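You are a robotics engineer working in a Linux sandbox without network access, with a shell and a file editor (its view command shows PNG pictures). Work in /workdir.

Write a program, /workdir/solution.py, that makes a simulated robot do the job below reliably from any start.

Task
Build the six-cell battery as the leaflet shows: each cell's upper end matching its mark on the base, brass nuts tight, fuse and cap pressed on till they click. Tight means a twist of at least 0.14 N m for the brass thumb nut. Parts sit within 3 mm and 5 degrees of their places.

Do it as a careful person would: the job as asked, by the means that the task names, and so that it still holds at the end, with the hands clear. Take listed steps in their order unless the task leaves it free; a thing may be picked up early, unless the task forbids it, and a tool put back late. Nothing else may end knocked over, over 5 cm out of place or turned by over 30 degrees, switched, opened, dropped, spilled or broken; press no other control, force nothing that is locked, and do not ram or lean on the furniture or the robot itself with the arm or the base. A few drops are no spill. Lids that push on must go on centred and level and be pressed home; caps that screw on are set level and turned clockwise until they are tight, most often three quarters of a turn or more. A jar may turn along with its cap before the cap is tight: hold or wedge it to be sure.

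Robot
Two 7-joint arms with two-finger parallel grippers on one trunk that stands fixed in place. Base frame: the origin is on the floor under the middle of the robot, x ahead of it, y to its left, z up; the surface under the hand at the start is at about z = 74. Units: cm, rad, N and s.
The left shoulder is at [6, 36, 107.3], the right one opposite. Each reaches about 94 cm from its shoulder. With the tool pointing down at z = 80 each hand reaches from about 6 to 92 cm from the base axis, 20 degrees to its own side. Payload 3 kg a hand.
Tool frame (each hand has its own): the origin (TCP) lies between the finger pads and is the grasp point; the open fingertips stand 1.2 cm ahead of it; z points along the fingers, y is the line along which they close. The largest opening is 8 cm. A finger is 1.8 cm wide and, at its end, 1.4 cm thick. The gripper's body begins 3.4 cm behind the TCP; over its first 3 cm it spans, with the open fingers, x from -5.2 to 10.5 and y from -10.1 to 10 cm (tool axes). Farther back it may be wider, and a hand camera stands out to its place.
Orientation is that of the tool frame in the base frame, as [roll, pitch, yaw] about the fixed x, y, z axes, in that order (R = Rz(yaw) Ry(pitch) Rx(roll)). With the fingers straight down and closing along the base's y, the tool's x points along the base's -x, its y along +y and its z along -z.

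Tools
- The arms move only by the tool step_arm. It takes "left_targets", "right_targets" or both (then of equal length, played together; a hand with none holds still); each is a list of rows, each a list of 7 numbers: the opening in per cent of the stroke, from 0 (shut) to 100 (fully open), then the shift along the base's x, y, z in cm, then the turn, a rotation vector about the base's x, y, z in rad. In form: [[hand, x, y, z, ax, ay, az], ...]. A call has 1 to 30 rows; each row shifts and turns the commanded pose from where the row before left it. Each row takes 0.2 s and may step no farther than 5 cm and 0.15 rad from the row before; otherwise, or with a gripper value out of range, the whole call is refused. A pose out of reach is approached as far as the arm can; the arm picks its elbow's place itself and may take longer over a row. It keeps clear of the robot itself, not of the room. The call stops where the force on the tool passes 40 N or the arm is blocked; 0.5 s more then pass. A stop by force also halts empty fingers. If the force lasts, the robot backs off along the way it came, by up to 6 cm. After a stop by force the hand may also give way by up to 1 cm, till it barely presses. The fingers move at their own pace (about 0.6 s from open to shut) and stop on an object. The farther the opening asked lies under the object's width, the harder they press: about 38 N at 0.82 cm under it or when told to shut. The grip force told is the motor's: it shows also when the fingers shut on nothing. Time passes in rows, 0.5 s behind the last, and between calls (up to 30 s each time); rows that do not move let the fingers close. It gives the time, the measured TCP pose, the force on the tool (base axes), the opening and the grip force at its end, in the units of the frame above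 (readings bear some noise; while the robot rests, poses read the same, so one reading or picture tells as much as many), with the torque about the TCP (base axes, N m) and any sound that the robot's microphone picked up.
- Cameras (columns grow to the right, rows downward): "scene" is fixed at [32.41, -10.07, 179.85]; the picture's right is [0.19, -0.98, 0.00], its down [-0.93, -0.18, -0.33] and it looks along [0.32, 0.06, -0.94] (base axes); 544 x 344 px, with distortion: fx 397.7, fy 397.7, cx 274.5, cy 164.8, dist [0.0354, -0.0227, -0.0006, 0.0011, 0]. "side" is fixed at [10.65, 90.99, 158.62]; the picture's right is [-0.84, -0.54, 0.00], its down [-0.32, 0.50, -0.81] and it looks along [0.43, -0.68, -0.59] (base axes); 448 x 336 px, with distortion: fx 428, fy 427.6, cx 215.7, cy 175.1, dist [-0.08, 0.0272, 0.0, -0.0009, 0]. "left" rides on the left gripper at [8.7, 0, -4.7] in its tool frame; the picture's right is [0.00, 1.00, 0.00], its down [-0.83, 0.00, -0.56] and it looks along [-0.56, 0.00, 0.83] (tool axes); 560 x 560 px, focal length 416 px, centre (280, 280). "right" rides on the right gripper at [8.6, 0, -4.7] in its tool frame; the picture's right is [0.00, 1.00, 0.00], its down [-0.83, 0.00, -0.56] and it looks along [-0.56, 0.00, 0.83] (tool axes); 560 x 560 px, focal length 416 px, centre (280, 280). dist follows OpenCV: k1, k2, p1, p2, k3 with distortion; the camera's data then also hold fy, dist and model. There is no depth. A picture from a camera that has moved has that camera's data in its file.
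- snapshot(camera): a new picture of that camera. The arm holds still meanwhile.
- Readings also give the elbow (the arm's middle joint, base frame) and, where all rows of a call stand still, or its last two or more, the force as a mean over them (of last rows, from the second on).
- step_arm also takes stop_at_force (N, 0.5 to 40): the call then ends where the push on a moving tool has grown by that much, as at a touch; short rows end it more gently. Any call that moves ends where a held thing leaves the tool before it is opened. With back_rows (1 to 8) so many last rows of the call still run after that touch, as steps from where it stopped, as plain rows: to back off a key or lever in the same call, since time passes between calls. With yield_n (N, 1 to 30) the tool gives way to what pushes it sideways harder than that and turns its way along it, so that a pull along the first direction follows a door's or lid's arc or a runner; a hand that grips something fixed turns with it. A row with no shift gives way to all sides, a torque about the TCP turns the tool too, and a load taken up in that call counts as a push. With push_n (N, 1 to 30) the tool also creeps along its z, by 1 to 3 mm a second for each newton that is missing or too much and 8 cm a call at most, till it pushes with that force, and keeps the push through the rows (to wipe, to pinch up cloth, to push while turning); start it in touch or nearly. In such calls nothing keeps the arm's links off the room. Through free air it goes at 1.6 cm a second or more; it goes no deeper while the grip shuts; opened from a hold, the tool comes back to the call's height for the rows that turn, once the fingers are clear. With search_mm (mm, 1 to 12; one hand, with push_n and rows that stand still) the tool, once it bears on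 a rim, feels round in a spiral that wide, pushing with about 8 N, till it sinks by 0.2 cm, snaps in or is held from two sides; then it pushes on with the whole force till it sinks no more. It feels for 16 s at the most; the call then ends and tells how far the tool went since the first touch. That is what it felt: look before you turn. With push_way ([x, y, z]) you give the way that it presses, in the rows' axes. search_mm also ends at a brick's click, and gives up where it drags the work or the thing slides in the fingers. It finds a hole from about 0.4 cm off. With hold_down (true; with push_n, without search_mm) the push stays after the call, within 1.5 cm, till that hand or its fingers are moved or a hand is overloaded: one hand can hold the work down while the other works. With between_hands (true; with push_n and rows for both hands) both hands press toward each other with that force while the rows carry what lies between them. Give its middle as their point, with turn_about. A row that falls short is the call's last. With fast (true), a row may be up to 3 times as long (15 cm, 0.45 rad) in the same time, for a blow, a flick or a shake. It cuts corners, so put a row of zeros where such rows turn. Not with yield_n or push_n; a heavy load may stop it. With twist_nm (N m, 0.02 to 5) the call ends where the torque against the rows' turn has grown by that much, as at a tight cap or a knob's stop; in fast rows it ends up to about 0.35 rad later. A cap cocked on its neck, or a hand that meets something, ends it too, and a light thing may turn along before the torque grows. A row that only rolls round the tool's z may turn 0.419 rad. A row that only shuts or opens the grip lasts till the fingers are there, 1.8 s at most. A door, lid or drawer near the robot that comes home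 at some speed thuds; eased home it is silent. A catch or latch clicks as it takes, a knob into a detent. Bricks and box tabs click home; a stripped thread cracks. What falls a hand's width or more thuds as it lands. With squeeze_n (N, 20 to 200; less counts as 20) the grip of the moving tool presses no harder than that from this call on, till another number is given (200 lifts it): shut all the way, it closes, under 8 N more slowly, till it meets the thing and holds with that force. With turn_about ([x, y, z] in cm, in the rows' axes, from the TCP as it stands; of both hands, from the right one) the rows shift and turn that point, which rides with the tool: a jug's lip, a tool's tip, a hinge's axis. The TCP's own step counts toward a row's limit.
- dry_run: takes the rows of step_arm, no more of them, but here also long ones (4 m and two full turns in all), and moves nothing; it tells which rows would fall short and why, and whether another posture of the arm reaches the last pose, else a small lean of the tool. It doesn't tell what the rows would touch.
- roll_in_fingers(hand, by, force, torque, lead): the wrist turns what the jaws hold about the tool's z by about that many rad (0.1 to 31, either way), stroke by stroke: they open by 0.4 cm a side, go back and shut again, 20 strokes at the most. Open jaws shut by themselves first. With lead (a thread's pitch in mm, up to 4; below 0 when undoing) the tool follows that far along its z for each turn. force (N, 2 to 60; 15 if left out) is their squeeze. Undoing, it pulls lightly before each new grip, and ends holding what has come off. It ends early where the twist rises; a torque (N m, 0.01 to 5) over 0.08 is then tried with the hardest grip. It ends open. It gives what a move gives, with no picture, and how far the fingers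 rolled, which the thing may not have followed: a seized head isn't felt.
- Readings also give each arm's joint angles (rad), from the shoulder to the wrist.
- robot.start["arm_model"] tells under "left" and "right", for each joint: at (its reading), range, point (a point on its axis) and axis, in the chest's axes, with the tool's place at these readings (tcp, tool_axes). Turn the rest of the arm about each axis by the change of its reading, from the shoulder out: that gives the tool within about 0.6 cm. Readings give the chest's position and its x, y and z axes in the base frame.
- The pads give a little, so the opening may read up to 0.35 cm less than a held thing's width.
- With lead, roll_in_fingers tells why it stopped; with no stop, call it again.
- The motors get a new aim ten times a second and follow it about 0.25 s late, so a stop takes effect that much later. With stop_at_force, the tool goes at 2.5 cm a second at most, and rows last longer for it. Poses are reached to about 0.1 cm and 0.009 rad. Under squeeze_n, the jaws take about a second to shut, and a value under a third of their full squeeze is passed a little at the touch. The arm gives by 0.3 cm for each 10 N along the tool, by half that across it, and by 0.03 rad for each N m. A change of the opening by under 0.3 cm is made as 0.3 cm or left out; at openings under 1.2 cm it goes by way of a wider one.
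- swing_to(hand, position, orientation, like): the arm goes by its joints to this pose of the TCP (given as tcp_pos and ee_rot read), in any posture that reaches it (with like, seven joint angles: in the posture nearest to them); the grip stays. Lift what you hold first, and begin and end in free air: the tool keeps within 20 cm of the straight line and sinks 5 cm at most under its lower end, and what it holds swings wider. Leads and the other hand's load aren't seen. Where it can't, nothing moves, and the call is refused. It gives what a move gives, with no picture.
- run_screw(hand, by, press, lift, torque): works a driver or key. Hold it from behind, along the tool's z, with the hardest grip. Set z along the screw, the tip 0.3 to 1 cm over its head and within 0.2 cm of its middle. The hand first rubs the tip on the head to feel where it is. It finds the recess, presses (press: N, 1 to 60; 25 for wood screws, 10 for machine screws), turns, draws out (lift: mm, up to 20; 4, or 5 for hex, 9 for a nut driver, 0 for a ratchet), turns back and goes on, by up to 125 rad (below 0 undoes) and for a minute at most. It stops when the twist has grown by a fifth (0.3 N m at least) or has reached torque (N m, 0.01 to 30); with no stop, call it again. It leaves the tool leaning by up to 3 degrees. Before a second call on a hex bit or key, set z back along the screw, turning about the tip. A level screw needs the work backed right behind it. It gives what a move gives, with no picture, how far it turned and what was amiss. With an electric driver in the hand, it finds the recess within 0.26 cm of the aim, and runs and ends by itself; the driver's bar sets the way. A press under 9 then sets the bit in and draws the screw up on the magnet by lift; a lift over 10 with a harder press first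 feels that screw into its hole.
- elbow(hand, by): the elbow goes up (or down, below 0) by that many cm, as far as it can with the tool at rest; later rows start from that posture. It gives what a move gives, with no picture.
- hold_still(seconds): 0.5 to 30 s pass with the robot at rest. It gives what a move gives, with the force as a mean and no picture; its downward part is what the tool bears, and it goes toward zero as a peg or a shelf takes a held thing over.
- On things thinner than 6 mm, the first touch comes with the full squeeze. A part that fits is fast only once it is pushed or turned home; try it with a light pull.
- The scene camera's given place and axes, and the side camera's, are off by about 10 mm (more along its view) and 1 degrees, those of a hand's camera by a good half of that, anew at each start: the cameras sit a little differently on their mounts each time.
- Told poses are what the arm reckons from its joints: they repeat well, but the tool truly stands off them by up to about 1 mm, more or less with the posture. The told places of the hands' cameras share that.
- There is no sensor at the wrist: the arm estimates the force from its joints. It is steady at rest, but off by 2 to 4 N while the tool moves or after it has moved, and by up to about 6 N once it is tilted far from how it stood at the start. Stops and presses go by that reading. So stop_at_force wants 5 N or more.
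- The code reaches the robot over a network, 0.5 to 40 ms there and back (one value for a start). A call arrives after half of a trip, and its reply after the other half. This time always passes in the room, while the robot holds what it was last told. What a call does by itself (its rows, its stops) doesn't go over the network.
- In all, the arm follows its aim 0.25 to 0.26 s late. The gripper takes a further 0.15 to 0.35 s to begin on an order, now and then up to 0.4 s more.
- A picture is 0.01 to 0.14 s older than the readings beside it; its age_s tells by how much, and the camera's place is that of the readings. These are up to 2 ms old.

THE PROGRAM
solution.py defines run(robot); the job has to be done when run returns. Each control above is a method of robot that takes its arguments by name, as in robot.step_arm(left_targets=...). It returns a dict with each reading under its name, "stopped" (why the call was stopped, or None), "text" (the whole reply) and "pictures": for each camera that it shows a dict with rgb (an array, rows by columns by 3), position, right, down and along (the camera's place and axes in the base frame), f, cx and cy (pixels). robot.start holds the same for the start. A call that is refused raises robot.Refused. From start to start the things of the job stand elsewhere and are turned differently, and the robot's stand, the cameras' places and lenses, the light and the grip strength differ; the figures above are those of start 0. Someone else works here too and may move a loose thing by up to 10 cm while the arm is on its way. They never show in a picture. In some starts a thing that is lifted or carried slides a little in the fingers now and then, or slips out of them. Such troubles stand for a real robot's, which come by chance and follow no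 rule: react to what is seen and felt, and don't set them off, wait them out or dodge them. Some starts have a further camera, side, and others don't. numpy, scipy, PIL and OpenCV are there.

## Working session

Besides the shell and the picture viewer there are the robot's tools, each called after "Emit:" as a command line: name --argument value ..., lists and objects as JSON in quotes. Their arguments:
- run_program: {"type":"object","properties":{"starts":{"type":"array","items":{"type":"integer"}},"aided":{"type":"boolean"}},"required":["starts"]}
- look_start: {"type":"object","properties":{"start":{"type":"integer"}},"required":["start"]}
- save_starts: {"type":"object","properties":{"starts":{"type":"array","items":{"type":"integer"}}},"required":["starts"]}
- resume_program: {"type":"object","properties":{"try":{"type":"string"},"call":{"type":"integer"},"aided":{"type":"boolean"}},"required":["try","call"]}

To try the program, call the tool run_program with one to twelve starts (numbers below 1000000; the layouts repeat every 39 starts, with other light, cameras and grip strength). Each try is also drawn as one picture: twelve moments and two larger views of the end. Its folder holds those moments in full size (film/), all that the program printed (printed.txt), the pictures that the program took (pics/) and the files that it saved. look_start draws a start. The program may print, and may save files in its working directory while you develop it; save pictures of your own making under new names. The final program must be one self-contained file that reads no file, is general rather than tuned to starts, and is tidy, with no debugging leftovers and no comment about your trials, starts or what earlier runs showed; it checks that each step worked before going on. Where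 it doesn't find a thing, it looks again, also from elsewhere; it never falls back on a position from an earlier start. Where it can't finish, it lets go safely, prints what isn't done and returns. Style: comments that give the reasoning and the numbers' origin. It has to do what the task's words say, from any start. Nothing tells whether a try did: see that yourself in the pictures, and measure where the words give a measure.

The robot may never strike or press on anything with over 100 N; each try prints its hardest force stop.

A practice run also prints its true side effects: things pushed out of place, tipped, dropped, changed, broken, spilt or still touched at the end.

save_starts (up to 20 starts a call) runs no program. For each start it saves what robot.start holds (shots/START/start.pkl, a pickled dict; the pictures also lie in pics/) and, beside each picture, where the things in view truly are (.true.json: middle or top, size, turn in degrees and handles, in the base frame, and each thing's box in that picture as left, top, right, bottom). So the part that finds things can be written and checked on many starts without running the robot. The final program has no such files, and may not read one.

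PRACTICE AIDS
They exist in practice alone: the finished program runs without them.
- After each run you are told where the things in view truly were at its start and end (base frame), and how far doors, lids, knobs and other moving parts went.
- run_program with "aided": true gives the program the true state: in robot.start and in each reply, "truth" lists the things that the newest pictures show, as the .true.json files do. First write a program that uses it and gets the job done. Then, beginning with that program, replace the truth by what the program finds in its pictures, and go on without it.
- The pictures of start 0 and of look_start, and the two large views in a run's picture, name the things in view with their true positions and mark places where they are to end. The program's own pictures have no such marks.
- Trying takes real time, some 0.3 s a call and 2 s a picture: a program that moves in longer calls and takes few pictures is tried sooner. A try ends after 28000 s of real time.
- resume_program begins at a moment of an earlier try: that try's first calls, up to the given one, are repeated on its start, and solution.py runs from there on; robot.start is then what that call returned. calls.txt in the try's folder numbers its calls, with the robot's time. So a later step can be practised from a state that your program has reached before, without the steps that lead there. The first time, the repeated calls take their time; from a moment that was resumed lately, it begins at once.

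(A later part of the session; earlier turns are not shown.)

```bash
cd /workdir && cat src/f_arm.py; sed -n 1,280p src/g_plan.py | head -c 12000
```

```text
# ---------------------------------------------------------------------------
# The arms
# ---------------------------------------------------------------------------

DOWN = np.diag([-1.0, 1.0, -1.0])
STROKE = 8.0


def tool_axes(yaw, lean=(0, 0, 0)):
    """Fingers down and turned by yaw, then leant by a level rotation vector."""
    return turn(lean) @ turn(EZ * yaw) @ DOWN


def lean_toward(bearing, angle):
    """The lean that points the fingers by an angle toward a bearing."""
    return angle * np.array([np.sin(bearing), -np.cos(bearing), 0])


def lean_of(tool):
    return np.pi - tilt_of(tool)


def yaw_and_lean(axes):
    lean = unit(np.array([axes[1, 2], -axes[0, 2], 0])) * lean_of(axes)
    return yaw_of(turn(-lean) @ axes @ DOWN), lean


def block_points(xs, ys, zs, spacing=1.0):
    """Points all over a box, given its limits along each axis."""
    grid = np.stack(np.meshgrid(*[np.linspace(*span, int(np.ptp(span) / spacing) + 2) for span in (xs, ys, zs)]), -1)
    inner = np.zeros(grid.shape[:3], bool)
    inner[1:-1, 1:-1, 1:-1] = True
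    return grid[~inner]


# The hand in its tool frame, measured in pictures: body, the box on its back, camera, strut, wrist.
HAND = np.vstack([
    block_points((-2.2, 2.2), (-10, 10), (-9.5, -3.4), 1.3),
    block_points((-5.2, -2.2), (-1.6, 1.6), (-7.4, -3.7)),
    block_points((7.5, 9.6), (-1.2, 1.2), (-5.9, -4.1)),
    block_points((8.6, 10.6), (-1.2, 1.2), (-7.4, -5.9)),
    np.linspace((2.2, 0, -8.6), (8.1, 0, -6.2), 8),
    [(4.4 * np.cos(a), 4.4 * np.sin(a), z) for a in np.arange(16) * np.pi / 8 for z in (-10.3, -13, -16, -20)]])
BOWL = unit(block_points((-1, 1), (-1, 1), (-1, 0), 0.3))
# One finger, from its pad outward: 1.8 wide, and 1.4 thick at its tip, 2.6 at its root.
TIP = 1.2
FINGER = np.vstack([block_points((-0.9, 0.9), (0, thick), (z, z), 0.35)
                    for z, thick in ((TIP, 1.4), (0, 1.7), (-1.7, 2.2), (-3.4, 2.6))])
FINGER = np.unique(FINGER, axis=0)


def finger_points(opening):
    points = FINGER + (0, opening / 2, 0)
    return np.vstack([points, points * (1, -1, 1)])


def finger_solids(tool, width):
    """A box round each finger, a little generous, for what the fingers hide."""
    return [Prism(None, 2.3, 3.0, -3.5, 1.25, 0, (0, side * (width / 2 + 1.45))).solid(tool) for side in (1, -1)]


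class Trouble(Exception):
    """Something is not as expected; the bench has to be looked over again."""


class Failure(Exception):
    """The job can't be finished."""


class Rig:
    """The robot and its newest readings."""

    def __init__(self, robot):
        self.robot, self.readings, self.heard = robot, dict(robot.start), ''

    @property
    def clicked(self):
        """Whether a catch has been heard to snap shut, and not to pop open since."""
        return self.heard.rfind('snap') > self.heard.rfind('pop')

    def call(self, tool, **arguments):
        reply = getattr(self.robot, tool)(**arguments)
        self.readings.update(reply)
        self.heard += reply['text']
        log('   ', '+' + tool, {k: (len(v) if 'targets' in k else v) for k, v in arguments.items() if k not in ('position', 'like', 'orientation')}, brief(reply, arguments))  #DBG
        return reply


class Arm:
    def __init__(self, rig, side):
        self.rig, self.side = rig, side
        self.sign = 1 if side == 'left' else -1
        self.shoulder = np.array([6, 36 * self.sign, 107.3])
        self.opening = STROKE
        self.camera = Camera()
        # The part in the hand, and its pose in the tool's frame.
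        self.load, self.held = None, None
        self.home, self.other = pose((40, 50 * self.sign, 110), DOWN), None
        # Normal equations for compare; the small term settles what the poses so far leave open.
        self.bias, self.equations = np.zeros(3), 0.05 * np.eye(6, 7)
        self.compare(View(rig.readings['pictures'][side], self.camera))
        self.aim = self.pose

    def compare(self, view):
        """Learn from a picture how the camera's told place stands to the tool's reading.

        The reading has a steady bias of 0.5 mm or so, and the camera may be told a few mm off its
        usual seat. Only the latter turns with the tool, so least squares tell them apart."""
        tool = shifted(self.pose, -self.bias)
        slopes = np.c_[np.eye(3), tool[:3, :3]]
        self.equations += slopes.T @ np.c_[slopes, view.told[:3, 3] - apply(tool, CAMERA[:3, 3])]
        self.bias, off = np.linalg.solve(self.equations[:, :6], self.equations[:, 6]).reshape(2, 3)
        self.camera.seat = shifted(CAMERA, off)

    def reading(self, name):
        return np.array(self.rig.readings[f'{self.side}_{name}'])

    @property
    def pose(self):
        return pose(self.reading('tcp_pos') + self.bias,
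                    Rotation.from_euler('xyz', self.reading('ee_rot')).as_matrix())

    @property
    def width(self):
        return float(self.reading('width'))

    def bearing(self, place):
        return np.arctan2(*(place - self.shoulder)[1::-1])

    def wrist_turn(self, target):
        """How far the last joint stands from the middle of its range, near enough.

        That middle is 45 degrees inward of the line from the shoulder."""
        return wrap(yaw_and_lean(target[:3, :3])[0] - self.bearing(target[:3, 3]) + self.sign * 45 * DEG)

    def upright(self, place, wrist_turn):
        """The axes of fingers that point down at a place, with the last joint turned by so much."""
        return tool_axes(self.bearing(place) - self.sign * 45 * DEG + wrist_turn)

    def wrist(self, tool):
        """The wrist's centre: 20.7 behind the TCP and 8.8 off the tool's axis, toward the shoulder."""
        along, outward = tool[:3, 2], unit((tool[:3, 3] - self.shoulder) * (1, 1, 0))
        return tool[:3, 3] - 20.7 * along - 8.8 * unit(outward - along * (outward @ along))

    def wrist_clear(self, relief, tool):
        """Whether the wrist, a ball of 8 cm radius, stays over things; it comes low when the tool leans far."""
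        return headroom(np.maximum(relief.wide, relief.clutter), self.wrist(tool) + 8 * BOWL) > 0.5

    def reach_left(self, target):
        """By how much the wrist's centre stays within the arm's stretch, which is 71.9 by its model."""
        return 71.9 - distance(self.wrist(target), self.shoulder)

    def might_reach(self, target):
        # The last joint turns 164 degrees each way; 10 are kept for the rough reckoning.
        return self.reach_left(target) > 0.8 and abs(self.wrist_turn(target)) < 154 * DEG

    @property
    def parked(self):
        return distance(self.aim[:3, 3], self.home[:3, 3]) < 1

    def way_home(self):
        # 100 is over everything, even with a cell in the hand.
        return [] if self.parked else [at_height(self.aim, max(self.aim[2, 3], 100)), self.home]

    def reaches(self, *targets):
        """Whether the robot's own dry run gets through these poses, once the other arm is parked."""
        def long_rows(arm, ends):
            return [tool for leg in zip([arm.aim, *ends], ends) for tool in arm.path(*leg)[::-6][::-1]]

        first, then = long_rows(self.other, self.other.way_home()), long_rows(self, targets)
        rows = {self.side + '_targets': self.rows([self.aim] * len(first) + then)}
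        if first:
            rows[self.other.side + '_targets'] = self.other.rows(first + first[-1:] * len(then))
        try:
            return 'every row is in reach' in self.rig.robot.dry_run(**rows)['text']
        except self.rig.robot.Refused:
            return False

    def path(self, start, end, pace=4.5):
        """Poses from start to end, a row apart; the wrist turns through its range's middle."""
        (yaw, lean), (_, last_lean) = yaw_and_lean(start[:3, :3]), yaw_and_lean(end[:3, :3])
        swing = (self.wrist_turn(end) - self.wrist_turn(start)
                 + self.bearing(end[:3, 3]) - self.bearing(start[:3, 3]))
        shift = end[:3, 3] - start[:3, 3]
        count = int(max(np.linalg.norm(shift) / pace, (abs(swing) + distance(lean, last_lean)) / 0.14)) + 1
        return [pose(start[:3, 3] + s * shift, tool_axes(yaw + s * swing, lean + s * (last_lean - lean)))
                for s in np.arange(1, count + 1) / count]

    def rows(self, poses):
        return [[100 * self.opening / STROKE, *map(float, b[:3, 3] - a[:3, 3]),
                 *map(float, rotvec_of(b[:3, :3] @ a[:3, :3].T))] for a, b in zip([self.aim, *poses], poses)]

    def follow(self, poses, **options):
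        """Play poses row by row. True if the arm got to the last one."""
        for k in range(0, len(poses), 30):
            rows = self.rows(poses[k:k + 30])
            reply = self.rig.call('step_arm', **{self.side + '_targets': rows}, **options)
            self.aim = poses[k:k + 30][-1]
            # After a stop, or short of a far pose, the robot's own aim is where it stands.
            miss = difference(self.aim, self.pose)
            if reply['stopped'] or np.linalg.norm(miss[:3]) > 0.6 or np.linalg.norm(miss[3:]) > 0.06:
                self.aim = self.pose
            if self.load and self.width < 0.2:
                lost, self.load = self.load, None
                raise Trouble(f'the {lost.kind.name} slipped out of the fingers')
            if reply['stopped']:
                return False
        return not poses or self.aim is poses[-1]

    def move(self, *targets, pace=4.5, **options):
        poses = [self.aim]
        for target in targets:
            poses += self.path(poses[-1], target, pace)
        return self.follow(poses[1:], **options)

    def swing(self, target):
        """Go to a pose high in the air, and arrive with the elbow on top.

        Row by row the elbow wanders, and near the shoulder that winds the first joints to their ends."""
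        like = [-self.sign * self.bearing(target[:3, 3]), 0, 0, 2.2, 0, 1.1, self.sign * self.wrist_turn(target) - 0.79]
        try:
            self.rig.call('swing_to', hand=self.side, position=target[:3, 3].tolist(), like=list(map(float, like)),
                          orientation=Rotation.from_matrix(target[:3, :3]).as_euler('xyz').tolist())
            self.aim = self.pose
        except self.rig.robot.Refused:
            log('SWING REFUSED')  #DBG
            self.move(target)

    def park(self):
        if not self.parked:
            self.move(self.way_home()[0])
            self.swing(self.home)

    def straighten(self):
        """Bring the elbow back on top; the third joint tells how far it has wandered."""
        if abs(self.reading('joint angles')[2]) > 0.8:
            self.rig.call('elbow', hand=self.side, by=30)
        if abs(self.reading('joint angles')[2]) > 1.2:
            self.move(at_height(self.aim, max(self.aim[2, 3], 100)))
            self.swing(self.home)

    def settle(self, target, points, within=0.035):
        """Go to the target so that points of the tool's frame are right from side to side.

        The arm ignores steps under 1 mm and lands with a scatter that its readings show,
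        so it goes 4 mm up and back, aiming off by most of its last miss."""
        def miss():
            return np.linalg.norm((apply(self.pose, points) - apply(target, points))[:, :2], axis=1).max()

        if miss() > 0.3 or np.linalg.norm(difference(target, self.pose)[3:]) > 0.03:
            self.move(target, pace=2)
        for _ in range(6):
            if miss() < within:
                return
            aim = nudged(self.aim, -0.7 * difference(target, self.pose))
            self.move(shifted(aim, 0.4 * EZ) @ level((0, 0, 0), 0.012), aim)

    def grip(self, opening, **options):
        self.opening = float(np.clip(opening, 0, STROKE))
        self.follow([self.aim], **options)
        return self.width

    def look(self, past_load=True):
        picture = self.rig.robot.snapshot(camera=self.side)['pictures'][self.side]
        view = View(picture, self.camera, finger_solids(self.pose, self.width))
        self.compare(view)
        if self.load and past_load:
            view.solids += Part(self.load.kind, view.tool @ self.held).solids()
        keep(self, picture)  #DBG
        return view
# ---------------------------------------------------------------------------
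# Planning: how to take a part, and how to hold the tool where it goes
# ---------------------------------------------------------------------------

# Ways to hold each kind: the point between the pads, the tool's yaw, the width there, the
# least height of the fingertips over the part's underside, and a cost.
def strip_holds(width, thickness):
    # Held 4 cm toward the camera, a strip has its near post under the camera's strut,
    # where the hand is highest, so it can be guided far down the posts.
    return [((x * np.cos(yaw), 0, thickness / 2), yaw + np.pi, width, thickness / 2 - 0.2, 0.1 * abs(x - 4))
            for x in (4, 3, 5.5, 7, 8.2, 1.5, 0, -2, -4, -6.5, -8.2) for yaw in (0, np.pi)]


ALL_ROUND = np.arange(24) * 15 * DEG
HOLDS = {
    BASE: [((x, 0, 8.5), yaw, 0.5, 7.8, 0) for x in (-POST_X, POST_X) for yaw in (np.pi / 2, -np.pi / 2)],
    LINK: strip_holds(2.8, 0.6), BLACK: strip_holds(2.8, 1.2), GREY: strip_holds(2.8, 1.2),
    COVER: strip_holds(3.2, 1.0),
    # The board is too thin for its edges; it is held by its fuse block, or else by its socket.
    # By their ends, these can be taken even if the board has rolled over far.
    BOARD: [((x, 0, 1.0), k * np.pi / 2, widths[k % 2], 0.5, cost + (0.3 * (x * (1 - k) > 0), 2)[k % 2])
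            for x, widths, cost in ((FUSE_X, (1.4, 3.6), 0), (SOCKET_X, (0.84, 1.6), 1.5)) for k in range(4)],
    # Held this high, a cell stands in its hole before the hand comes down to the posts.
    **{kind: [((0, 0, 6.1), yaw, 2.1, 5.2, 0) for yaw in ALL_ROUND] for kind in CELLS},
    NUT: [((0, 0, 0.75), yaw, 1.95, 0.18, 0) for yaw in ALL_ROUND],
    CAP: [((0, 0, 1.0), k * np.pi / 2, (1.35, 2.15)[k % 2], 0.5, (0.3, 0)[k % 2]) for k in range(4)],
    FUSE: [*[((0, -0.35, 0.45), yaw, 2.85, 0.13, 0) for yaw in (np.pi / 2, -np.pi / 2)],
           *[((0, 0, 0.45), yaw, 3.2, 0.13, 0.5) for yaw in (0, np.pi)]],
}
# Leans about the line of closing. Over the table the camera comes down at 25 degrees one way,
# the box on the hand's back at 45 the other way.
PITCHES = np.array([0, 8, -8, 15, -15, 23, -23, 31, -31, 39, -39, 48, -48]) * DEG
# Turns (about the tool's x and z) off a square grip; the jaws bring the part round as they shut.
SKEWS = np.array([(0, 0), (9, 0), (-9, 0), (17, 0), (-17, 0), (26, 0), (-26, 0), (0, 22), (0, -22),
                  (12, 22), (12, -22), (-12, 22), (-12, -22)]) * DEG


def toppled_holds(kind, lie):
    """Holds for a toppled part, in its rest frame: across it, best at its top end, or from top to bottom.

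    The latter may be off its middle, for what has rolled up against something."""
    length, width, height = np.ptp(apply(lie, kind.corners), axis=0)
    floor = max(height / 2 - 0.8, 0.1)
    places = ((2.5, 0), (0, 1), (-2.5, 1.2)) if kind in CELLS else ((0, 0),)
    return [*[((x, 0, height / 2), yaw, width, floor, cost) for x, cost in places for yaw in (0, np.pi)],
            *[((0, y, height / 2), yaw, length, floor, (kind in CELLS) + 2 * abs(y))
              for y in (0, 0.4 * width, -0.4 * width) for yaw in (np.pi / 2, -np.pi / 2)]]


class Grasp:
    """One way to take a part: the tool's pose, and the part's pose in the shut jaws."""

    def __init__(self, part, hold, pitch, skew):
        point, yaw, self.width, floor, cost = hold
        self.part, self.square = part, not skew.any()
        lie = part.kind.lie(part.pose)
        # The lower corner of a fingertip, 0.9 from its middle, just keeps its height.
        ahead = TIP - (point[2] - floor - 0.9 * abs(np.sin(pitch))) / np.cos(pitch)
        centred = inverse(lie) @ pose(point, tool_axes(yaw, lean_toward(yaw, pitch)))
        self.opening = min(self.width + 1.2 + 1.5 * abs(skew[1]), STROKE)
        tool = part.pose @ centred @ pose(axes=turn((skew[0], 0, skew[1]))) @ pose((0, 0, -ahead))
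        # A finger that dips beside the part has to stay over what the part rests on.
        rests_on = max(apply(part.pose, part.kind.corners)[:, 2].min(), TABLE - 0.1) + 0.05
        lowest = apply(tool, finger_points(self.opening))[:, 2].min()
        shallow = max(rests_on - lowest, 0) / max(-tool[2, 2], 0.3)
        self.tool = tool @ pose((0, 0, -shallow))
        self.held = inverse(centred @ pose((0, 0, -ahead - shallow)))
        self.bite, self.tips = point[2] * 2 - floor - shallow, apply(self.tool, [(0, y, TIP) for y in (-2, 2)])
        self.cost = cost + 2 * lean_of(tool) + 4 * np.abs(skew).sum() + 2 * shallow
        if toppled(lie):
            # What counts more is the tool's lean after a quarter turn toward upright; 75 degrees is too much.
            self.cost += 6 * min(lean_of(centred) - tilt_of(lie) + np.pi / 2, 75 * DEG) - 1.5 * lean_of(tool) - 5


def grasps(part, skewed):
    """Square grasps, or skewed ones, that leave the pads at least 3 mm of the part."""
    kind = BASE if part.kind in BUILT else part.kind
    if kind in (BASE, *CELLS) and skewed:
        return []
    skews = SKEWS[1:None if kind in (CAP, FUSE) else 7] if skewed else SKEWS[:1]
    holds = toppled_holds(kind, kind.lie(part.pose)) if toppled(part.pose) else HOLDS[kind]
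    found = [Grasp(part, hold, pitch, skew) for hold in holds for skew in skews
             for pitch in PITCHES[:1 if kind is BASE else None]]
    return [grasp for grasp in found if grasp.bite > 0.3]


def crowding(relief, tool, opening):
    """A cost for how near the hand comes to things; None if it would touch a known one."""
    hand, fingers = apply(tool, HAND), apply(tool, finger_points(opening))
    if headroom(relief.narrow, hand) < 0.3 or headroom(relief.narrow, fingers) < -0.15:
        return None
    room = headroom(relief.wide, hand)
    return (0.5 * np.clip(1.2 - room, 0, 1) + 4 * (room < 0.3) + 0.3 * (headroom(relief.wide, fingers) < -0.15)
            + 1.5 * np.clip(0.5 - headroom(relief.clutter, hand), 0, 2.5)
            + 1.5 * np.clip(-0.2 - headroom(relief.clutter, fingers), 0, 1.5))


def strain(arm, tool):
    """A cost for how near a pose is to the ends of the arm's reach and of its wrist's turn."""
    cramped = max(33 - distance(tool[:2, 3], arm.shoulder[:2]), 0)
    return 0.1 * (max(4 - arm.reach_left(tool), 0) + cramped) + 0.15 * (arm.wrist_turn(tool) / np.pi * 2) ** 2


class Step:
    """A part's place on the battery; heights are its underside's, over the base's underside.

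    It meets the battery at mouth, is on its way in once it is bite lower, and ends at seat.
    force is what that may take."""

    def __init__(self, kind, x, mouth, bite, seat, force):
        self.kind, self.x, self.mouth, self.bite, self.seat, self.force = kind, x, mouth, bite, seat, force
        self.upright = FUSE_UP if kind is FUSE else np.eye(4)
        shape = [Prism('purple', 2.85, 0.84, 0, 1.95, 0.05)] if kind is FUSE else kind.shape
        self.shape = [prism.moved(x, seat) for prism in shape]

    def place(self, battery, z, spin=0.0):
        """The part's pose at a height. It stays level: a fitted lean is mostly the fit's error."""
        return level(apply(battery, (self.x, 0, z)), yaw_of(battery) + spin) @ self.upright

    def feet(self, where):
        """The points of the part's underside that have to be right: its holes, or its middle."""
        return apply(where @ inverse(self.upright), np.outer((-1, 1), EX) * (POST_X if self.kind.long else 0.3))

    def spins(self, arm, battery, held):
        """The turns about the upright at which the part may go on."""
        if self.kind in (BOARD, COVER):
            return [0.0]
        tool = self.place(battery, self.mouth) @ inverse(held)
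        if self.kind is NUT:
            # As far anticlockwise as the wrist goes, ready for the first stroke.
            return [150 * DEG - arm.wrist_turn(tool)]
        # The fingers that hold a cell have to stand across the row.
        spin = yaw_of(battery) + np.pi / 2 - np.arctan2(tool[1, 1], tool[0, 1]) if self.kind in CELLS else 0.0
        return [spin, spin + np.pi]


# The leaflet's order. The base's marks read + - + - + - along x, and the board's socket and
# the cover's small window go to the + end. Seats follow from the parts' thicknesses.
MARKS = (PLUS, MINUS) * 3
STEPS = [Step(LINK, 0, POST_TOP, 0.6, 1.0, 7), Step(BLACK, 0, POST_TOP, 0.6, 1.6, 7),
         *[Step(kind, x, 2.8, 0.6, 1.6, 12) for kind, x in zip(MARKS, CELL_X)],
         Step(GREY, 0, POST_TOP, 0.6, 7.6, 8), Step(BOARD, 0, POST_TOP, 0.6, 8.8, 7),
         Step(COVER, 0, POST_TOP, 0.6, 9.0, 7),
         *[Step(NUT, x, POST_TOP, 0.15, NUT_SEAT, 12) for x in (POST_X, -POST_X)],
         Step(FUSE, FUSE_X, 11.7, 0.6, 10.5, 14), Step(CAP, SOCKET_X, 10.8, 0.2, 10.1, 10)]
# The battery after so many steps.
BUILT = [BASE]
for next_step in STEPS:
    # From above, it is the cover that gives the battery away, once that is on.
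    BUILT.append(Kind('base', BUILT[-1].shape + next_step.shape, 1, floor=0.25,
                      sign=len(BUILT[-1].shape) if next_step.kind is COVER else BUILT[-1].sign))


def puts(arm, held, step, battery, relief):
    """(cost, spin, height of release) for all clear ways to put a held part on, cheapest first."""
    found = []
    for spin in step.spins(arm, battery, held):
        tool = step.place(battery, step.seat, spin) @ inverse(held)
        # A nut is turned by the wrist, so it needs upright fingers; a fuse lay flat, so it can't have them.
        if abs(tool[2, 1]) > 0.12 or lean_of(tool) > {NUT: 4, FUSE: 72}.get(step.kind, 25) * DEG:
            continue
        # Only with the camera on top are the fuse's blades and its slots both seen edge on.
        if step.kind is FUSE and tool[2, 0] < 0:
            continue
        # The two lowest strips may be let go early: the posts guide them the rest of the way.
        early = max(0.3 - headroom(relief.wide, apply(tool, HAND)), 0)
        ends = [tool, step.place(battery, step.mouth + 2, spin) @ inverse(held)]
        if early > (5 if step.kind in (LINK, BLACK) else 0):
            continue
        # The cap's catch begins 2.5 mm over its seat; a click from there would lock it that high.
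        early += 0.25 * (step.kind is CAP)
        if all(map(arm.might_reach, ends)) and arm.wrist_clear(relief, tool):
            lean = 0 if step.kind is FUSE else lean_of(tool)
            found.append((0.4 * early + lean + strain(arm, tool), spin, step.seat + early))
    return sorted(found)


def restings(kind, held, opening):
    """(lie, tool pose in the rest frame) for the ways to set a held part down, most upright first.

    The tool leans about its line of closing as far as the table lets it. What is then less than
    30 degrees short of a side falls onto that side; a tall cell has to stand straight."""
    found = {}
    for pitch in np.arange(-70, 71) * DEG:
        tool = pose(axes=tool_axes(0, lean_toward(0, pitch)))
        low = apply(tool, np.vstack([apply(held, kind.corners), finger_points(opening)]))[:, 2].min()
        tool = shifted(tool, -low * EZ)
        flat = kind.flat(tool @ held, 0)
        askew, rank = tilt_of(kind.rest_frame(tool @ held)), round(tilt_of(flat) / np.pi * 2)
        if apply(tool, HAND)[:, 2].min() > 0.4 and askew < (6 if kind in CELLS else 30) * DEG:
            option = askew + 0.01 * abs(pitch), kind.lie(flat), inverse(kind.rest_frame(flat)) @ tool
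            found[rank] = min(found.get(rank, option), option, key=lambda option: option[0])
    return [found[rank][1:] for rank in sorted(found) if rank == 0 or not kind.long and rank == 1]


class Bench:
    """What is known to lie where, and the choices that follow from it."""

    # Setting a part down and taking it again is worth about this much in the costs above.
    DETOUR = 2.0

    def __init__(self, arms):
        self.arms, self.room, self.battery, self.loose = arms, None, None, []
        # The fingertips' places in grasps that came to nothing, and finds that a close look disproved.
        self.blocked, self.decoys = [], []

    def setback
```

```bash
cd /workdir && sed -n 1,280p src/g_plan.py | tail -c +12001; echo ......; sed -n 354,430p src/g_plan.py
```

```text
(self, grasp, why):
        """Note a grasp that came to nothing, so that another is preferred next time. Gives the trouble."""
        self.blocked += list(grasp.tips)
        return Trouble(why)

    def relief(self, without=None):
        return Relief(self.room, [part for part in (self.battery, *self.loose) if part is not without])

    def hiding(self, part):
        return hiding([other for other in (self.battery, *self.loose) if other is not part], part.middle)

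    def picks(self, part, relief, skewed):
        """(cost, arm, grasp) for all clear ways to take a part, cheapest first."""
        found = []
        for grasp in grasps(part, skewed):
            able = [arm for arm in self.arms if arm.might_reach(grasp.tool)]
            # The last 3 cm go along the fingers, so that stretch is checked at both ends.
            if able and crowding(relief, grasp.tool @ pose((0, 0, -3)), grasp.opening) is not None:
                cost = crowding(relief, grasp.tool, grasp.opening)
                if cost is not None:
                    cost += sum(np.exp(-np.linalg.norm(grasp.tips - place, axis=1).min() / 2) for place in self.blocked)
                    sight = np.linspace(part.middle + EZ, apply(grasp.tool, CAMERA[:3, 3] - 5 * EZ), 20)
                    cost += 1.5 * (headroom(relief.narrow, sight) < 0)
                    found += [(grasp.cost + cost + strain(arm, grasp.tool), arm, grasp) for arm in able]
        return sorted(found, key=lambda pick: pick[0])

    def any_pick(self, part, relief):
        """The cheapest way to take a part that the robot's dry run allows, or None."""
        found = self.picks(part, relief, False)
        if not found or found[0][0] > 1.5:
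            found = sorted(found + self.picks(part, relief, True), key=lambda pick: pick[0])
        return next((pick for pick in found[:12] if pick[1].reaches(pick[2].tool)), None)

    def direct_pick(self, part, step, without, tries=8):
        """The same, among the ways that let the part go straight on to its place."""
        relief, ways = self.relief(without), []
        for cost, arm, grasp in self.picks(part, relief, False):
            for more, spin, height in puts(arm, grasp.held, step, self.battery.pose, relief):
                goal = step.place(self.battery.pose, height, spin) @ inverse(grasp.held)
                ways.append((cost + more, arm, grasp, goal))
        return next((way[:3] for way in sorted(ways, key=lambda way: way[0])[:tries]
                     if way[1].reaches(way[2].tool, shifted(way[3], 5 * EZ), way[3])), None)

    def next_pick(self, step, parts):
        """The best way to take one of the parts, or else to take something that is in its way."""
        options = [self.direct_pick(part, step, part) for part in parts if step]
        options = [option for option in options if option]
        if min([option[0] for option in options], default=9) > self.DETOUR:
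            others = filter(None, [self.any_pick(part, self.relief(part)) for part in parts])
            options += [(cost + self.DETOUR, arm, grasp) for cost, arm, grasp in others]
        if min([option[0] for option in options], default=9) > 2 * self.DETOUR:
            options += [option for part in parts for option in self.clearing_picks(part)]
        return min(options, key=lambda option: option[0], default=None)

    def clearing_picks(self, part):
        """Ways to take a neighbour that keeps the hand from a part."""
        near = {other: Relief(self.room, [other]) for other in self.loose
                if other is not part and other.gap(part.middle) < 18}
        fixed = Relief(self.room, [self.battery] * (part is not self.battery))
        ways = []
        for cost, _, grasp in [*self.picks(part, fixed, False)[:60], *self.picks(part, fixed, True)[:60]]:
            blockers = [other for other, relief in near.items() if crowding(relief, grasp.tool, grasp.opening) is None]
            if blockers:
                ways.append((cost + 1.5 * self.DETOUR * len(blockers), blockers))
        tried = []
        for cost, blockers in sorted(ways, key=lambda way: way[0]):
            for other in blockers:
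                if other not in tried:
                    tried.append(other)
                    pick = self.any_pick(other, self.relief(other))
                    if pick:
                        return [(cost + pick[0], *pick[1:])]
        return []

......
    def staging_spot(self, arm, step):
        """Where to set the part in the hand down: ready for this step, or else out of the way."""
        part = arm.load
        others = [cKDTree(other.points[::20, :2]) for other in (self.battery, *self.loose) if other is not part]
        finished = Relief(self.room, [Part(BUILT[-1], self.battery.pose), *[p for p in self.loose if p is not part]])
        wanted = step and part.kind is step.kind

        def first_cost(lying):
            # The hand is 20 cm wide, so parts within half of that hinder each other, tall ones most.
            gaps = np.array([tree.query(lying.middle[:2])[0] for tree in others])
            tall = part.kind in CELLS and not wanted
            return (0.02 * distance(lying.middle[:2], (56, 0)) + 0.15 * max(11 - gaps[0], 0)
                    + (0.2 if tall else 0.02) * np.maximum(12 - gaps, 0).sum())

        def judge(lying):
            ready = wanted and not toppled(lying.pose)
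            pick = self.direct_pick(lying, step, part, 2) if ready else self.any_pick(lying, finished)
            return pick[0] if pick else 20

        opening = min(arm.width + 1.2, STROKE)
        return next(filter(None, (self.best_spot(arm, part, *way, opening, first_cost, judge)
                                  for way in restings(part.kind, arm.held, opening))), None)

    def awkwardness(self, base):
        """A quick cost for building where a base stands: too far, too near, or hemming parts in."""
        posts = apply(base.pose, [(x, 0, 0) for x in (-POST_X, POST_X)])
        far = max(distance(post[:2], arm.shoulder[:2]) for post in posts for arm in self.arms)
        ring = (posts[:, None] + 13 * np.array([EX, -EX, EY, -EY])).reshape(-1, 3)
        gaps = [np.linalg.norm(np.maximum(np.abs(apply(inverse(base.pose), part.middle)[:2]) - (9, 0), 0))
                for part in self.loose]
        # Upright fingers reach 80 cm from a shoulder; 4 are kept in hand.
        return (0.6 * max(far - 76, 0) + 0.5 * max(38 - posts[:, 0].min(), 0)
                + 0.5 * max(self.room.leaflets[map_cells(ring)].max() - 6, 0)
                + 0.3 * np.maximum(8 - np.array(gaps), 0).sum())

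    def dead_ends(self, base):
        """A slow cost for what could not be done at all with the base standing there."""
        relief, fuse = Relief(self.room, [Part(BUILT[-1], base.pose)]), STEPS[-2]
        held = Grasp(Part(FUSE, pose(TABLE * EZ)), HOLDS[FUSE][0], 23 * DEG, np.zeros(2)).held
        fuse_fits = any(arm.reaches(fuse.place(base.pose, height, spin) @ inverse(held)) for arm in self.arms
                        for _, spin, height in puts(arm, held, fuse, base.pose, relief))
        relief = Relief(self.room, [base])
        stuck = [part for part in self.loose if base.gap(part.middle) < 12
                 and not any(self.picks(part, relief, skewed) for skewed in (False, True))]
        return 10 * (len(stuck) + (not fuse_fits))

    def better_site(self):
        """(arm, grasp, tool pose) for moving the base to a handier place, or None if it may stay."""
        base = self.battery
        staying = self.awkwardness(base) + self.dead_ends(base)
        if staying < 1.5 * self.DETOUR:
            return None

        def first_cost(other):
            move = difference(base.pose, other.pose)
            return self.awkwardness(other) + 0.06 * np.linalg.norm(move[:2]) + 0.5 * abs(move[5])

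        options = []
        for cost, arm, grasp in self.picks(base, self.relief(base), False)[:3]:
            spot = arm.reaches(grasp.tool) and self.best_spot(
                arm, base, np.eye(4), inverse(grasp.held), grasp.opening, first_cost, self.dead_ends)
            if spot and cost + spot[0] + 0.5 * self.DETOUR < staying:
                options.append((cost + spot[0], arm, grasp, spot[1]))
        return min(options, key=lambda option: option[0])[1:] if options else None

    def hemmed_in(self):
        """The loose parts that would be a good deal harder to take once the battery is built."""
        def cost(part, battery):
            return min([pick[0] for pick in self.picks(part, Relief(self.room, [battery]), False)], default=9)

        built = Part(BUILT[-1], self.battery.pose)
        return [part for part in self.loose if part.kind not in (LINK, BLACK) and self.battery.gap(part.middle) < 12
                and cost(part, built) > cost(part, self.battery) + (0.3 if part.kind is NUT else 1.2)]
```

```bash
cd /workdir && cat src/h_job.py
```

```text
# ---------------------------------------------------------------------------
# Handling: looking, taking, setting down
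# ---------------------------------------------------------------------------

# The left camera's places (x, y) and the tool's lean for looking the bench over; the right
# ones are mirrored. From 42 cm up, they show every place from several sides.
SURVEY = [(36, 32, 14), (36, 18, 14), (36, 4, 14), (46, 4, -18), (46, 18, -18), (46, 32, -18),
          (62, 32, -18), (62, 18, -18), (62, 4, -18)]
# Each further survey looks from a little elsewhere: a shift, and a turn.
ELSEWHERE = [((0, 0, 0), 0), ((4, 6, -4), -20), ((-2, -5, -6), 15), ((6, 10, 2), 30)]


def camera_at(place, yaw, pitch):
    axes = tool_axes(yaw, lean_toward(yaw, pitch))
    return pose(place - axes @ CAMERA[:3, 3], axes)


def rough_base(views):
    """The base's pose, give or take a half turn, from views whose cameras are not yet calibrated.

    The cover and the leaflet's pictures are of its colour, so its shape is fitted, to one view at a time."""
    found = []
    for guess, _ in proposals(BASE, views, 3):
        fits = [confirm(BASE, [view], at_height(guess, TABLE), [1, 1, 1, 0.01, 0.01, 0.1], (1.5, 1, 0.5, 0.25, 0.1))
                for view in best_views(BASE, views, guess)]
        if fits:
            where = max(fits, key=lambda fit: fit[1])[0]
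            found.append((level((*where[:2, 3], TABLE), yaw_of(where)), np.mean([score for _, score in fits])))
    log('ROUGH', [(w[:2, 3], round(s, 2)) for w, s in found])  #DBG
    if not found:
        raise Trouble('the base was not found')
    return max(found, key=lambda fit: fit[1])[0]


def marks_agree(views, base):
    """Whether the marks on the base read as the leaflet has them: red for plus, black for minus."""
    area = block_points((-0.75, 0.75), (MARK_Y - 0.3, MARK_Y + 0.3), (1, 1), 0.15)
    for x, kind in zip(CELL_X, MARKS):
        points = apply(base, area + (x, 0, 0))
        colours = np.hstack([view.colours(view.project(points)[None])[:, view.sees(points)] for view in views])
        if not colours.size or (likeness(colours, 'red').sum() > likeness(colours, 'black').sum()) != (kind is PLUS):
            return False
    return True


class Handling:
    def __init__(self, robot):
        self.rig = Rig(robot)
        self.arms = [Arm(self.rig, side) for side in ('left', 'right')]
        self.arms[1].other, self.arms[0].other = self.arms
        self.bench = Bench(self.arms)
        self.surveys, self.done = 0, 0

    def go(self, arm, target):
        """Up, across and down to the target, or to the lowest place over it that is 1.5 cm clear."""
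        arm.other.park()
        relief = self.bench.relief(arm.load)
        heights = np.maximum(relief.wide, relief.clutter)
        points = np.vstack([HAND, finger_points(arm.opening)])
        if arm.load:
            points = np.vstack([points, apply(arm.held, arm.load.kind.surface[::10])])

        def lack(tool):
            return max(1.5 - headroom(heights, apply(tool, points)), 0)

        target = shifted(target, lack(target) * EZ)
        if distance(arm.aim[:2, 3], target[:2, 3]) > 15 and arm.load is not self.bench.battery:
            # On a long way, keep over a standing cell's height: one may have been moved.
            heights = np.maximum(heights, 7.6)
        for top in np.arange(min(arm.aim[2, 3], target[2, 3]), 112, 1.0):
            up, over = (at_height(end, max(end[2, 3], top)) for end in (arm.aim, target))
            if not any(lack(tool) > 0.05 for tool in [up, *arm.path(up, over, 1.5)]):
                break
        # A row's pause at each corner keeps the arm from cutting it.
        corners = [corner for corner, end in ((up, arm.aim), (over, target)) if corner[2, 3] > end[2, 3] + 0.01] * 2
        arm.move(*sorted(corners, key=lambda corner: corner is over), target)

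    def views_from(self, arm, tool, spread):
        """Two views, from spread cm to both sides of a tool pose, the nearer one first."""
        places = [tool @ pose((0, y, 0)) for y in (-spread, spread)]
        views = []
        for place in sorted(places, key=lambda place: distance(place[:3, 3], arm.aim[:3, 3])):
            # At the end of its reach the arm looks from a little nearer.
            inward = unit((arm.shoulder - place[:3, 3]) * (1, 1, 0))
            self.go(arm, shifted(place, inward * max(1.5 - arm.reach_left(place), 0)))
            views.append(arm.look())
        return views

    def calibrate(self, arm, views, base):
        """Learn the error of a camera's mount from views all round the base."""
        camera = arm.camera

        def fitted(guess, views):
            camera.mount = np.eye(4)
            # The mount's shift and its turn nearly make up for each other, so the fit settles slowly.
            where, share = fit(BASE.shape, views, guess, [1, 1, 0.002, 0.003, 0.003, 0.1],
                               (1.5, 1, *(0.5, 0.25, 0.1, 0.05) * 3), with_mount=True)
            return where, share * painted_share(BASE, views, where)

        middle = base[:3, 3] + 3 * EZ
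        # Turning the wrist shows the mount's error across the tool, leaning it the error along it.
        stands = [(0, 26), (-24, 30), (14, 34), (-12, 24), (-30, 26), (0, 36), (-34, 34)]
        close = []
        for k, wrist in enumerate((-145, -100, -50, 0, 50, 100, 145)[::arm.sign]):
            for pitch, span in stands[k % 3:] + stands[:k % 3]:
                tool = camera_at(middle, arm.bearing(middle) + (wrist - 45 * arm.sign) * DEG, pitch * DEG)
                tool = shifted(tool, -span * (tool @ CAMERA)[:3, 2])
                hand = apply(tool, np.vstack([HAND, TIP * EZ]))
                # The room isn't mapped yet, so the hand stays high and well short of the leaflets.
                if arm.might_reach(tool) and hand[:, 2].min() > 89 and np.all(hand[:, 0] < 58 + hand[:, 2] / 4):
                    arm.move(tool)
                    close.append(arm.look())
                    break
        arm.park()
        views = close + best_views(BASE, [view for view in views if view.camera is camera], base)
        guess = max((base, base @ level((0, 0, 0), np.pi)), key=lambda guess: fitted(guess, views)[1])
        where, score = fitted(guess, views)
        worst = min(painted_share(BASE, [view], where) for view in close)
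        log('CAL', arm.side, len(close), round(score, 2), round(worst, 2), difference(np.eye(4), camera.mount), difference(CAMERA, camera.seat)[:3], marks_agree(views, where))  #DBG
        if score < BASE.floor or worst < 0.4 or not marks_agree(views, where):
            raise Trouble('the base did not look the same from all sides')
        camera.calibrated = True

    def find_battery(self, views):
        """Find the base with all that is on it so far, and tell its ends apart."""
        before = self.bench.battery
        found = search(BUILT[self.done], views, 1, [], [before.pose] if before else [])
        if not found:
            raise Trouble('the base was not found')
        # Once parts hide its marks, it is taken to point the way it did.
        ends = [level((*found[0].middle[:2], TABLE), yaw_of(found[0].pose) + flip) for flip in (0, np.pi)]
        ends = [end for end in ends if (end[:3, 0] @ before.pose[:3, 0] > 0 if self.done else marks_agree(views, end))]
        if not ends:
            raise Trouble('the marks on the base could not be read')
        self.bench.battery = found[0]
        self.bench.battery.pose = ends[0]

    def missing(self, kind):
        """How many parts of a kind are neither on the battery, nor in a hand, nor seen on the bench."""
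        parts = [*self.bench.loose, *[arm.load for arm in self.arms if arm.load]]
        return sum(step.kind is kind for step in STEPS[self.done:]) - sum(part.kind is kind for part in parts)

    def survey(self, placed=()):
        """Look the whole bench over. placed are parts that may be on the battery, as steps."""
        shift, yaw = ELSEWHERE[self.surveys % len(ELSEWHERE)]
        self.surveys += 1
        views, bench = [], self.bench
        for arm in self.arms[::-1]:
            arm.park()
        for arm in self.arms:
            own = []
            if not arm.load and arm.opening < STROKE:
                arm.grip(STROKE)
            for x, y, pitch in SURVEY:
                arm.swing(camera_at(np.add((x, y, 116), shift) * (1, arm.sign, 1), arm.sign * yaw * DEG, pitch * DEG))
                own.append(arm.look())
            arm.park()
            if not arm.camera.calibrated:
                arm.camera.white = table_colour([view.rgb for view in own])
            views += own
        for arm in self.arms:
            if not arm.camera.calibrated:
                self.calibrate(arm, views, rough_base(views))
        log('SURVEYED')  #DBG
        self.find_battery(views)
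        known = [bench.battery, *[Part(step.kind, step.place(bench.battery.pose, step.seat)) for step in placed]]
        before, bench.loose = bench.loose, []

        def find(kind, **how):
            decoys = [part for part in bench.decoys if part.kind is kind]
            bench.loose += search(kind, views, self.missing(kind), known + bench.loose + decoys, **how)

        for kind in KIT:
            find(kind, last_seen=[part.pose for part in before if part.kind is kind])
        # What is not found upright may have toppled, or been taken for a decoy by mistake.
        for kind in (*CELLS, *SMALL):
            find(kind, lie=kind.lies()[1])
        bench.decoys = [part for part in bench.decoys if not self.missing(part.kind)]
        bench.room = Room(views, known + bench.loose, bench.room)
        report(self)  #DBG

    def inspect(self, arm, grasp):
        """Measure a part from close by."""
        part, kind, hidden_by = grasp.part, grasp.part.kind, self.bench.hiding(grasp.part)
        arm.opening = max(grasp.opening, 6)
        views = self.views_from(arm, grasp.tool @ pose((0, 0, -9)), 4)
        where, score = match(kind, views, part.pose, 0.6, hidden_by)
        if kind in SMALL and score > PRESENT:
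            where = likeliest_lie(kind, views, where, hidden_by)
        score = confirm(kind, views, where, [0.01] * 6, (0.07,), hidden_by)[1]
        log('INSPECT', kind.name, round(score, 2), where[:3, 3], round(tilt_of(where) / DEG), difference(part.pose, where))  #DBG
        if score < 1.25 * kind.floor:
            self.bench.loose.remove(part)
            self.bench.decoys.append(part)
            raise Trouble(f'the {kind.name} is not where it seemed to be')
        # The camera looks at a slant, so an error in height is one in place too; a shelf's height is exact.
        frame = kind.rest_frame(where)
        shelf = TABLE + min(SHELVES[:2], key=lambda shelf: abs(TABLE + shelf - frame[2, 3]))
        part.square = tilt_of(frame) < 7 * DEG and frame[2, 3] < shelf + 0.3
        if kind in SMALL and part.square:
            where = kind.flat(where, shelf)
            where = fit(kind.shape, views, where, [0.3, 0.3, 1e-3, 1e-4, 1e-4, 0.05 if kind.alike else 1e-3],
                        (0.3, 0.15, 0.07), hidden_by, kind.rest_frame(where))[0]
        part.pose, part.inspected = kind.over_table(where), True

    def take(self, arm, grasp):
        part = grasp.part
        before = grasp.tool @ pose((0, 0, -3))
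        arm.opening = grasp.opening
        self.go(arm, before)
        if not arm.move(before, stop_at_force=8):
            raise self.bench.setback(grasp, f'the hand did not get to the {part.kind.name}')
        # One more look, from so near that little can change before the fingers shut.
        view, hidden_by = arm.look(), self.bench.hiding(part)
        where, score = confirm(part.kind, [view], part.pose, [0.2, 0.2, 0.003, 0.001, 0.001, 0.01],
                               (0.2, 0.1, 0.05), hidden_by, level(part.middle, 0))
        if view.sees(part.points, hidden_by).mean() < 0.3:
            where, score = part.pose, 1.0
        log('TAKE', arm.side, part.kind.name, round(score, 2), 'cost', round(grasp.cost, 1), 'lean', round(lean_of(grasp.tool) / DEG), grasp.square, difference(part.pose, where))  #DBG
        if score < PRESENT:
            raise self.bench.setback(grasp, f'the {part.kind.name} is no longer where it was')
        tool = shifted(grasp.tool, apply(where, part.kind.middle) - part.middle)
        # If a finger lands on something, it may still fit in beside the part with 2 mm to spare.
        for opening in (grasp.opening, grasp.opening - 0.8):
            if opening < arm.opening:
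                arm.grip(opening)
            if arm.move(tool, pace=0.3, stop_at_force=7):
                break
            if distance(arm.pose[:3, 3], tool[:3, 3]) < min(0.35, grasp.bite / 2):
                arm.move(arm.aim @ pose((0, 0, -0.1)))
                break
            arm.move(tool @ pose((0, 0, -3)))
        else:
            raise self.bench.setback(grasp, f'the fingers met something beside the {part.kind.name}')
        as_it_lay = inverse(arm.pose) @ where
        width = arm.grip(0, squeeze_n=200)
        log('GRIP', width, grasp.width)  #DBG
        # Held by two edges, a part reads wider; the pads give by up to 0.35.
        if not max(grasp.width - 0.5, 0.25) < width < grasp.width + 0.8:
            arm.grip(grasp.opening)
            arm.move(before)
            raise self.bench.setback(grasp, f'the fingers did not get hold of the {part.kind.name}')
        # The jaws centre the part between them; along them it stays where it was.
        off = apply(as_it_lay, part.kind.middle) - apply(grasp.held, part.kind.middle)
        arm.load, arm.held = part, shifted(grasp.held, off * (1, 0, 1) * grasp.square)
        part.square &= grasp.square
        if part is not self.bench.battery:
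            self.bench.loose.remove(part)
            # Slowly, until a cell is out of its rack.
            arm.move(shifted(arm.aim, 3.5 * EZ), pace=1.2)
            self.measure_load(arm, as_it_lay)

    def measure_load(self, arm, *other_guesses):
        """See how the part sits in the fingers. Gives the view, with the part hiding what is behind it."""
        view, kind = arm.look(past_load=False), arm.load.kind
        pads = view.tool @ pose((0, 0, 0.6))
        # A cell or the fuse may be partly in its hole.
        hidden_by = self.bench.battery.solids(-0.06) if kind in (*CELLS, FUSE) else ()

        def fitted(held, spread, frame=pads, reaches=(0.3, 0.15, 0.07, 0.04)):
            where, merit = confirm(kind, [view], view.tool @ held, spread, reaches, hidden_by, frame)
            return inverse(view.tool) @ where, merit

        held, score = arm.held, 0.0
        if kind in SMALL and arm.load.square:
            # One view tells a small part's distance and lean poorly. They are known better from
            # how it was taken, so at first it is only thought to have slid down.
            up = (view.tool @ arm.held)[:3, 2]
            across = unit(np.cross(pads[:3, 1], up))
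            frame = pose(pads[:3, 3], np.column_stack([across, np.cross(up, across), up]))
            spread = [0.03 if kind is FUSE else 0.002, 0.05, 0.2, 0.001, 0.001, 0.02 if kind.alike else 0.001]
            # Narrow searches from several starts, as the battery behind it is full of edges.
            held, score = max((fitted(arm.held @ pose(-slide * EZ), spread, frame, (0.15, 0.07, 0.04))
                               for slide in (0, -0.15, 0.15, 0.3, 0.5)), key=lambda fit: fit[1])
            score *= 1.5
        # Between flat pads a part can slide along them and swing about the line of closing.
        slid = [pose((x, 0, 0.6 + z), turn(swing * EY)) @ pose((0, 0, -0.6)) @ arm.held
                for swing in (0, 0.12, -0.12, 0.3, -0.3, 0.6, -0.6) for x, z in ((0, 0), (0, 0.5), (0.5, 0), (-0.5, 0))]
        k = -1  #DBG
        for k, guess in enumerate([slid[0], *other_guesses, *slid[1:]]):
            if score > PLAIN:
                break
            askew = 0.1 if 0 < k <= len(other_guesses) else 0.01
            found, merit = fitted(guess, [0.3, 0.1, 0.3, askew, 0.1, askew])
            # A small box looks much the same after a swing, so a swing has to earn its place.
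            merit *= 1 - 0.6 * min(np.linalg.norm(difference(arm.held, found)[3:]), 0.6) * (k > len(other_guesses))
            if merit > score:
                held, score, arm.load.square = found, merit, False
        change = inverse(arm.held @ pose(kind.middle)) @ held @ pose(kind.middle)  #DBG
        log('HELD', kind.name, round(score, 2), k, difference(np.eye(4), change))  #DBG
        if score < PRESENT:
            raise Trouble(f'the {kind.name} could not be made out in the fingers')
        arm.held = held
        view.solids += Part(kind, view.tool @ held).solids()
        return view

    def drag(self, arm, tool, shift):
        """Bear on a part with the shut fingertips, and draw it over the table."""
        arm.opening = 0
        self.go(arm, shifted(tool, EZ))
        arm.move(shifted(tool, -0.3 * EZ), pace=0.3, stop_at_force=6)
        arm.move(shifted(arm.aim, shift), pace=0.5, push_n=8, push_way=[0, 0, -1])
        arm.move(shifted(arm.aim, 3 * EZ), pace=1.5)

    def let_go(self, arm):
        if arm.load:
            arm.load = None
            arm.grip(arm.width + 1.3)
        arm.move(shifted(arm.aim, 3 * EZ), pace=1.5)

    def set_down(self, arm, tool):
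        part = arm.load
        self.go(arm, tool)
        if part is not self.bench.battery:
            # It may have slid on the way. Then the tool stops that much higher; a swing needs a new plan.
            before = arm.held
            self.measure_load(arm)
            if part.kind in CELLS and np.linalg.norm(difference(before, arm.held)[3:]) > 5 * DEG:
                return
            low = [apply(tool @ held, part.kind.corners)[:, 2].min() for held in (before, arm.held)]
            tool = shifted(tool, max(low[0] - low[1], 0) * EZ)
        arm.move(shifted(tool, 0.05 * EZ), pace=0.5, stop_at_force=6)
        part.pose = part.kind.flat(arm.pose @ arm.held, TABLE)
        part.inspected = False
        log('DOWN', part.kind.name, part.pose[:3, 3], round(yaw_of(part.pose) / DEG))  #DBG
        if part is not self.bench.battery:
            self.bench.loose.append(part)
        self.let_go(arm)
```

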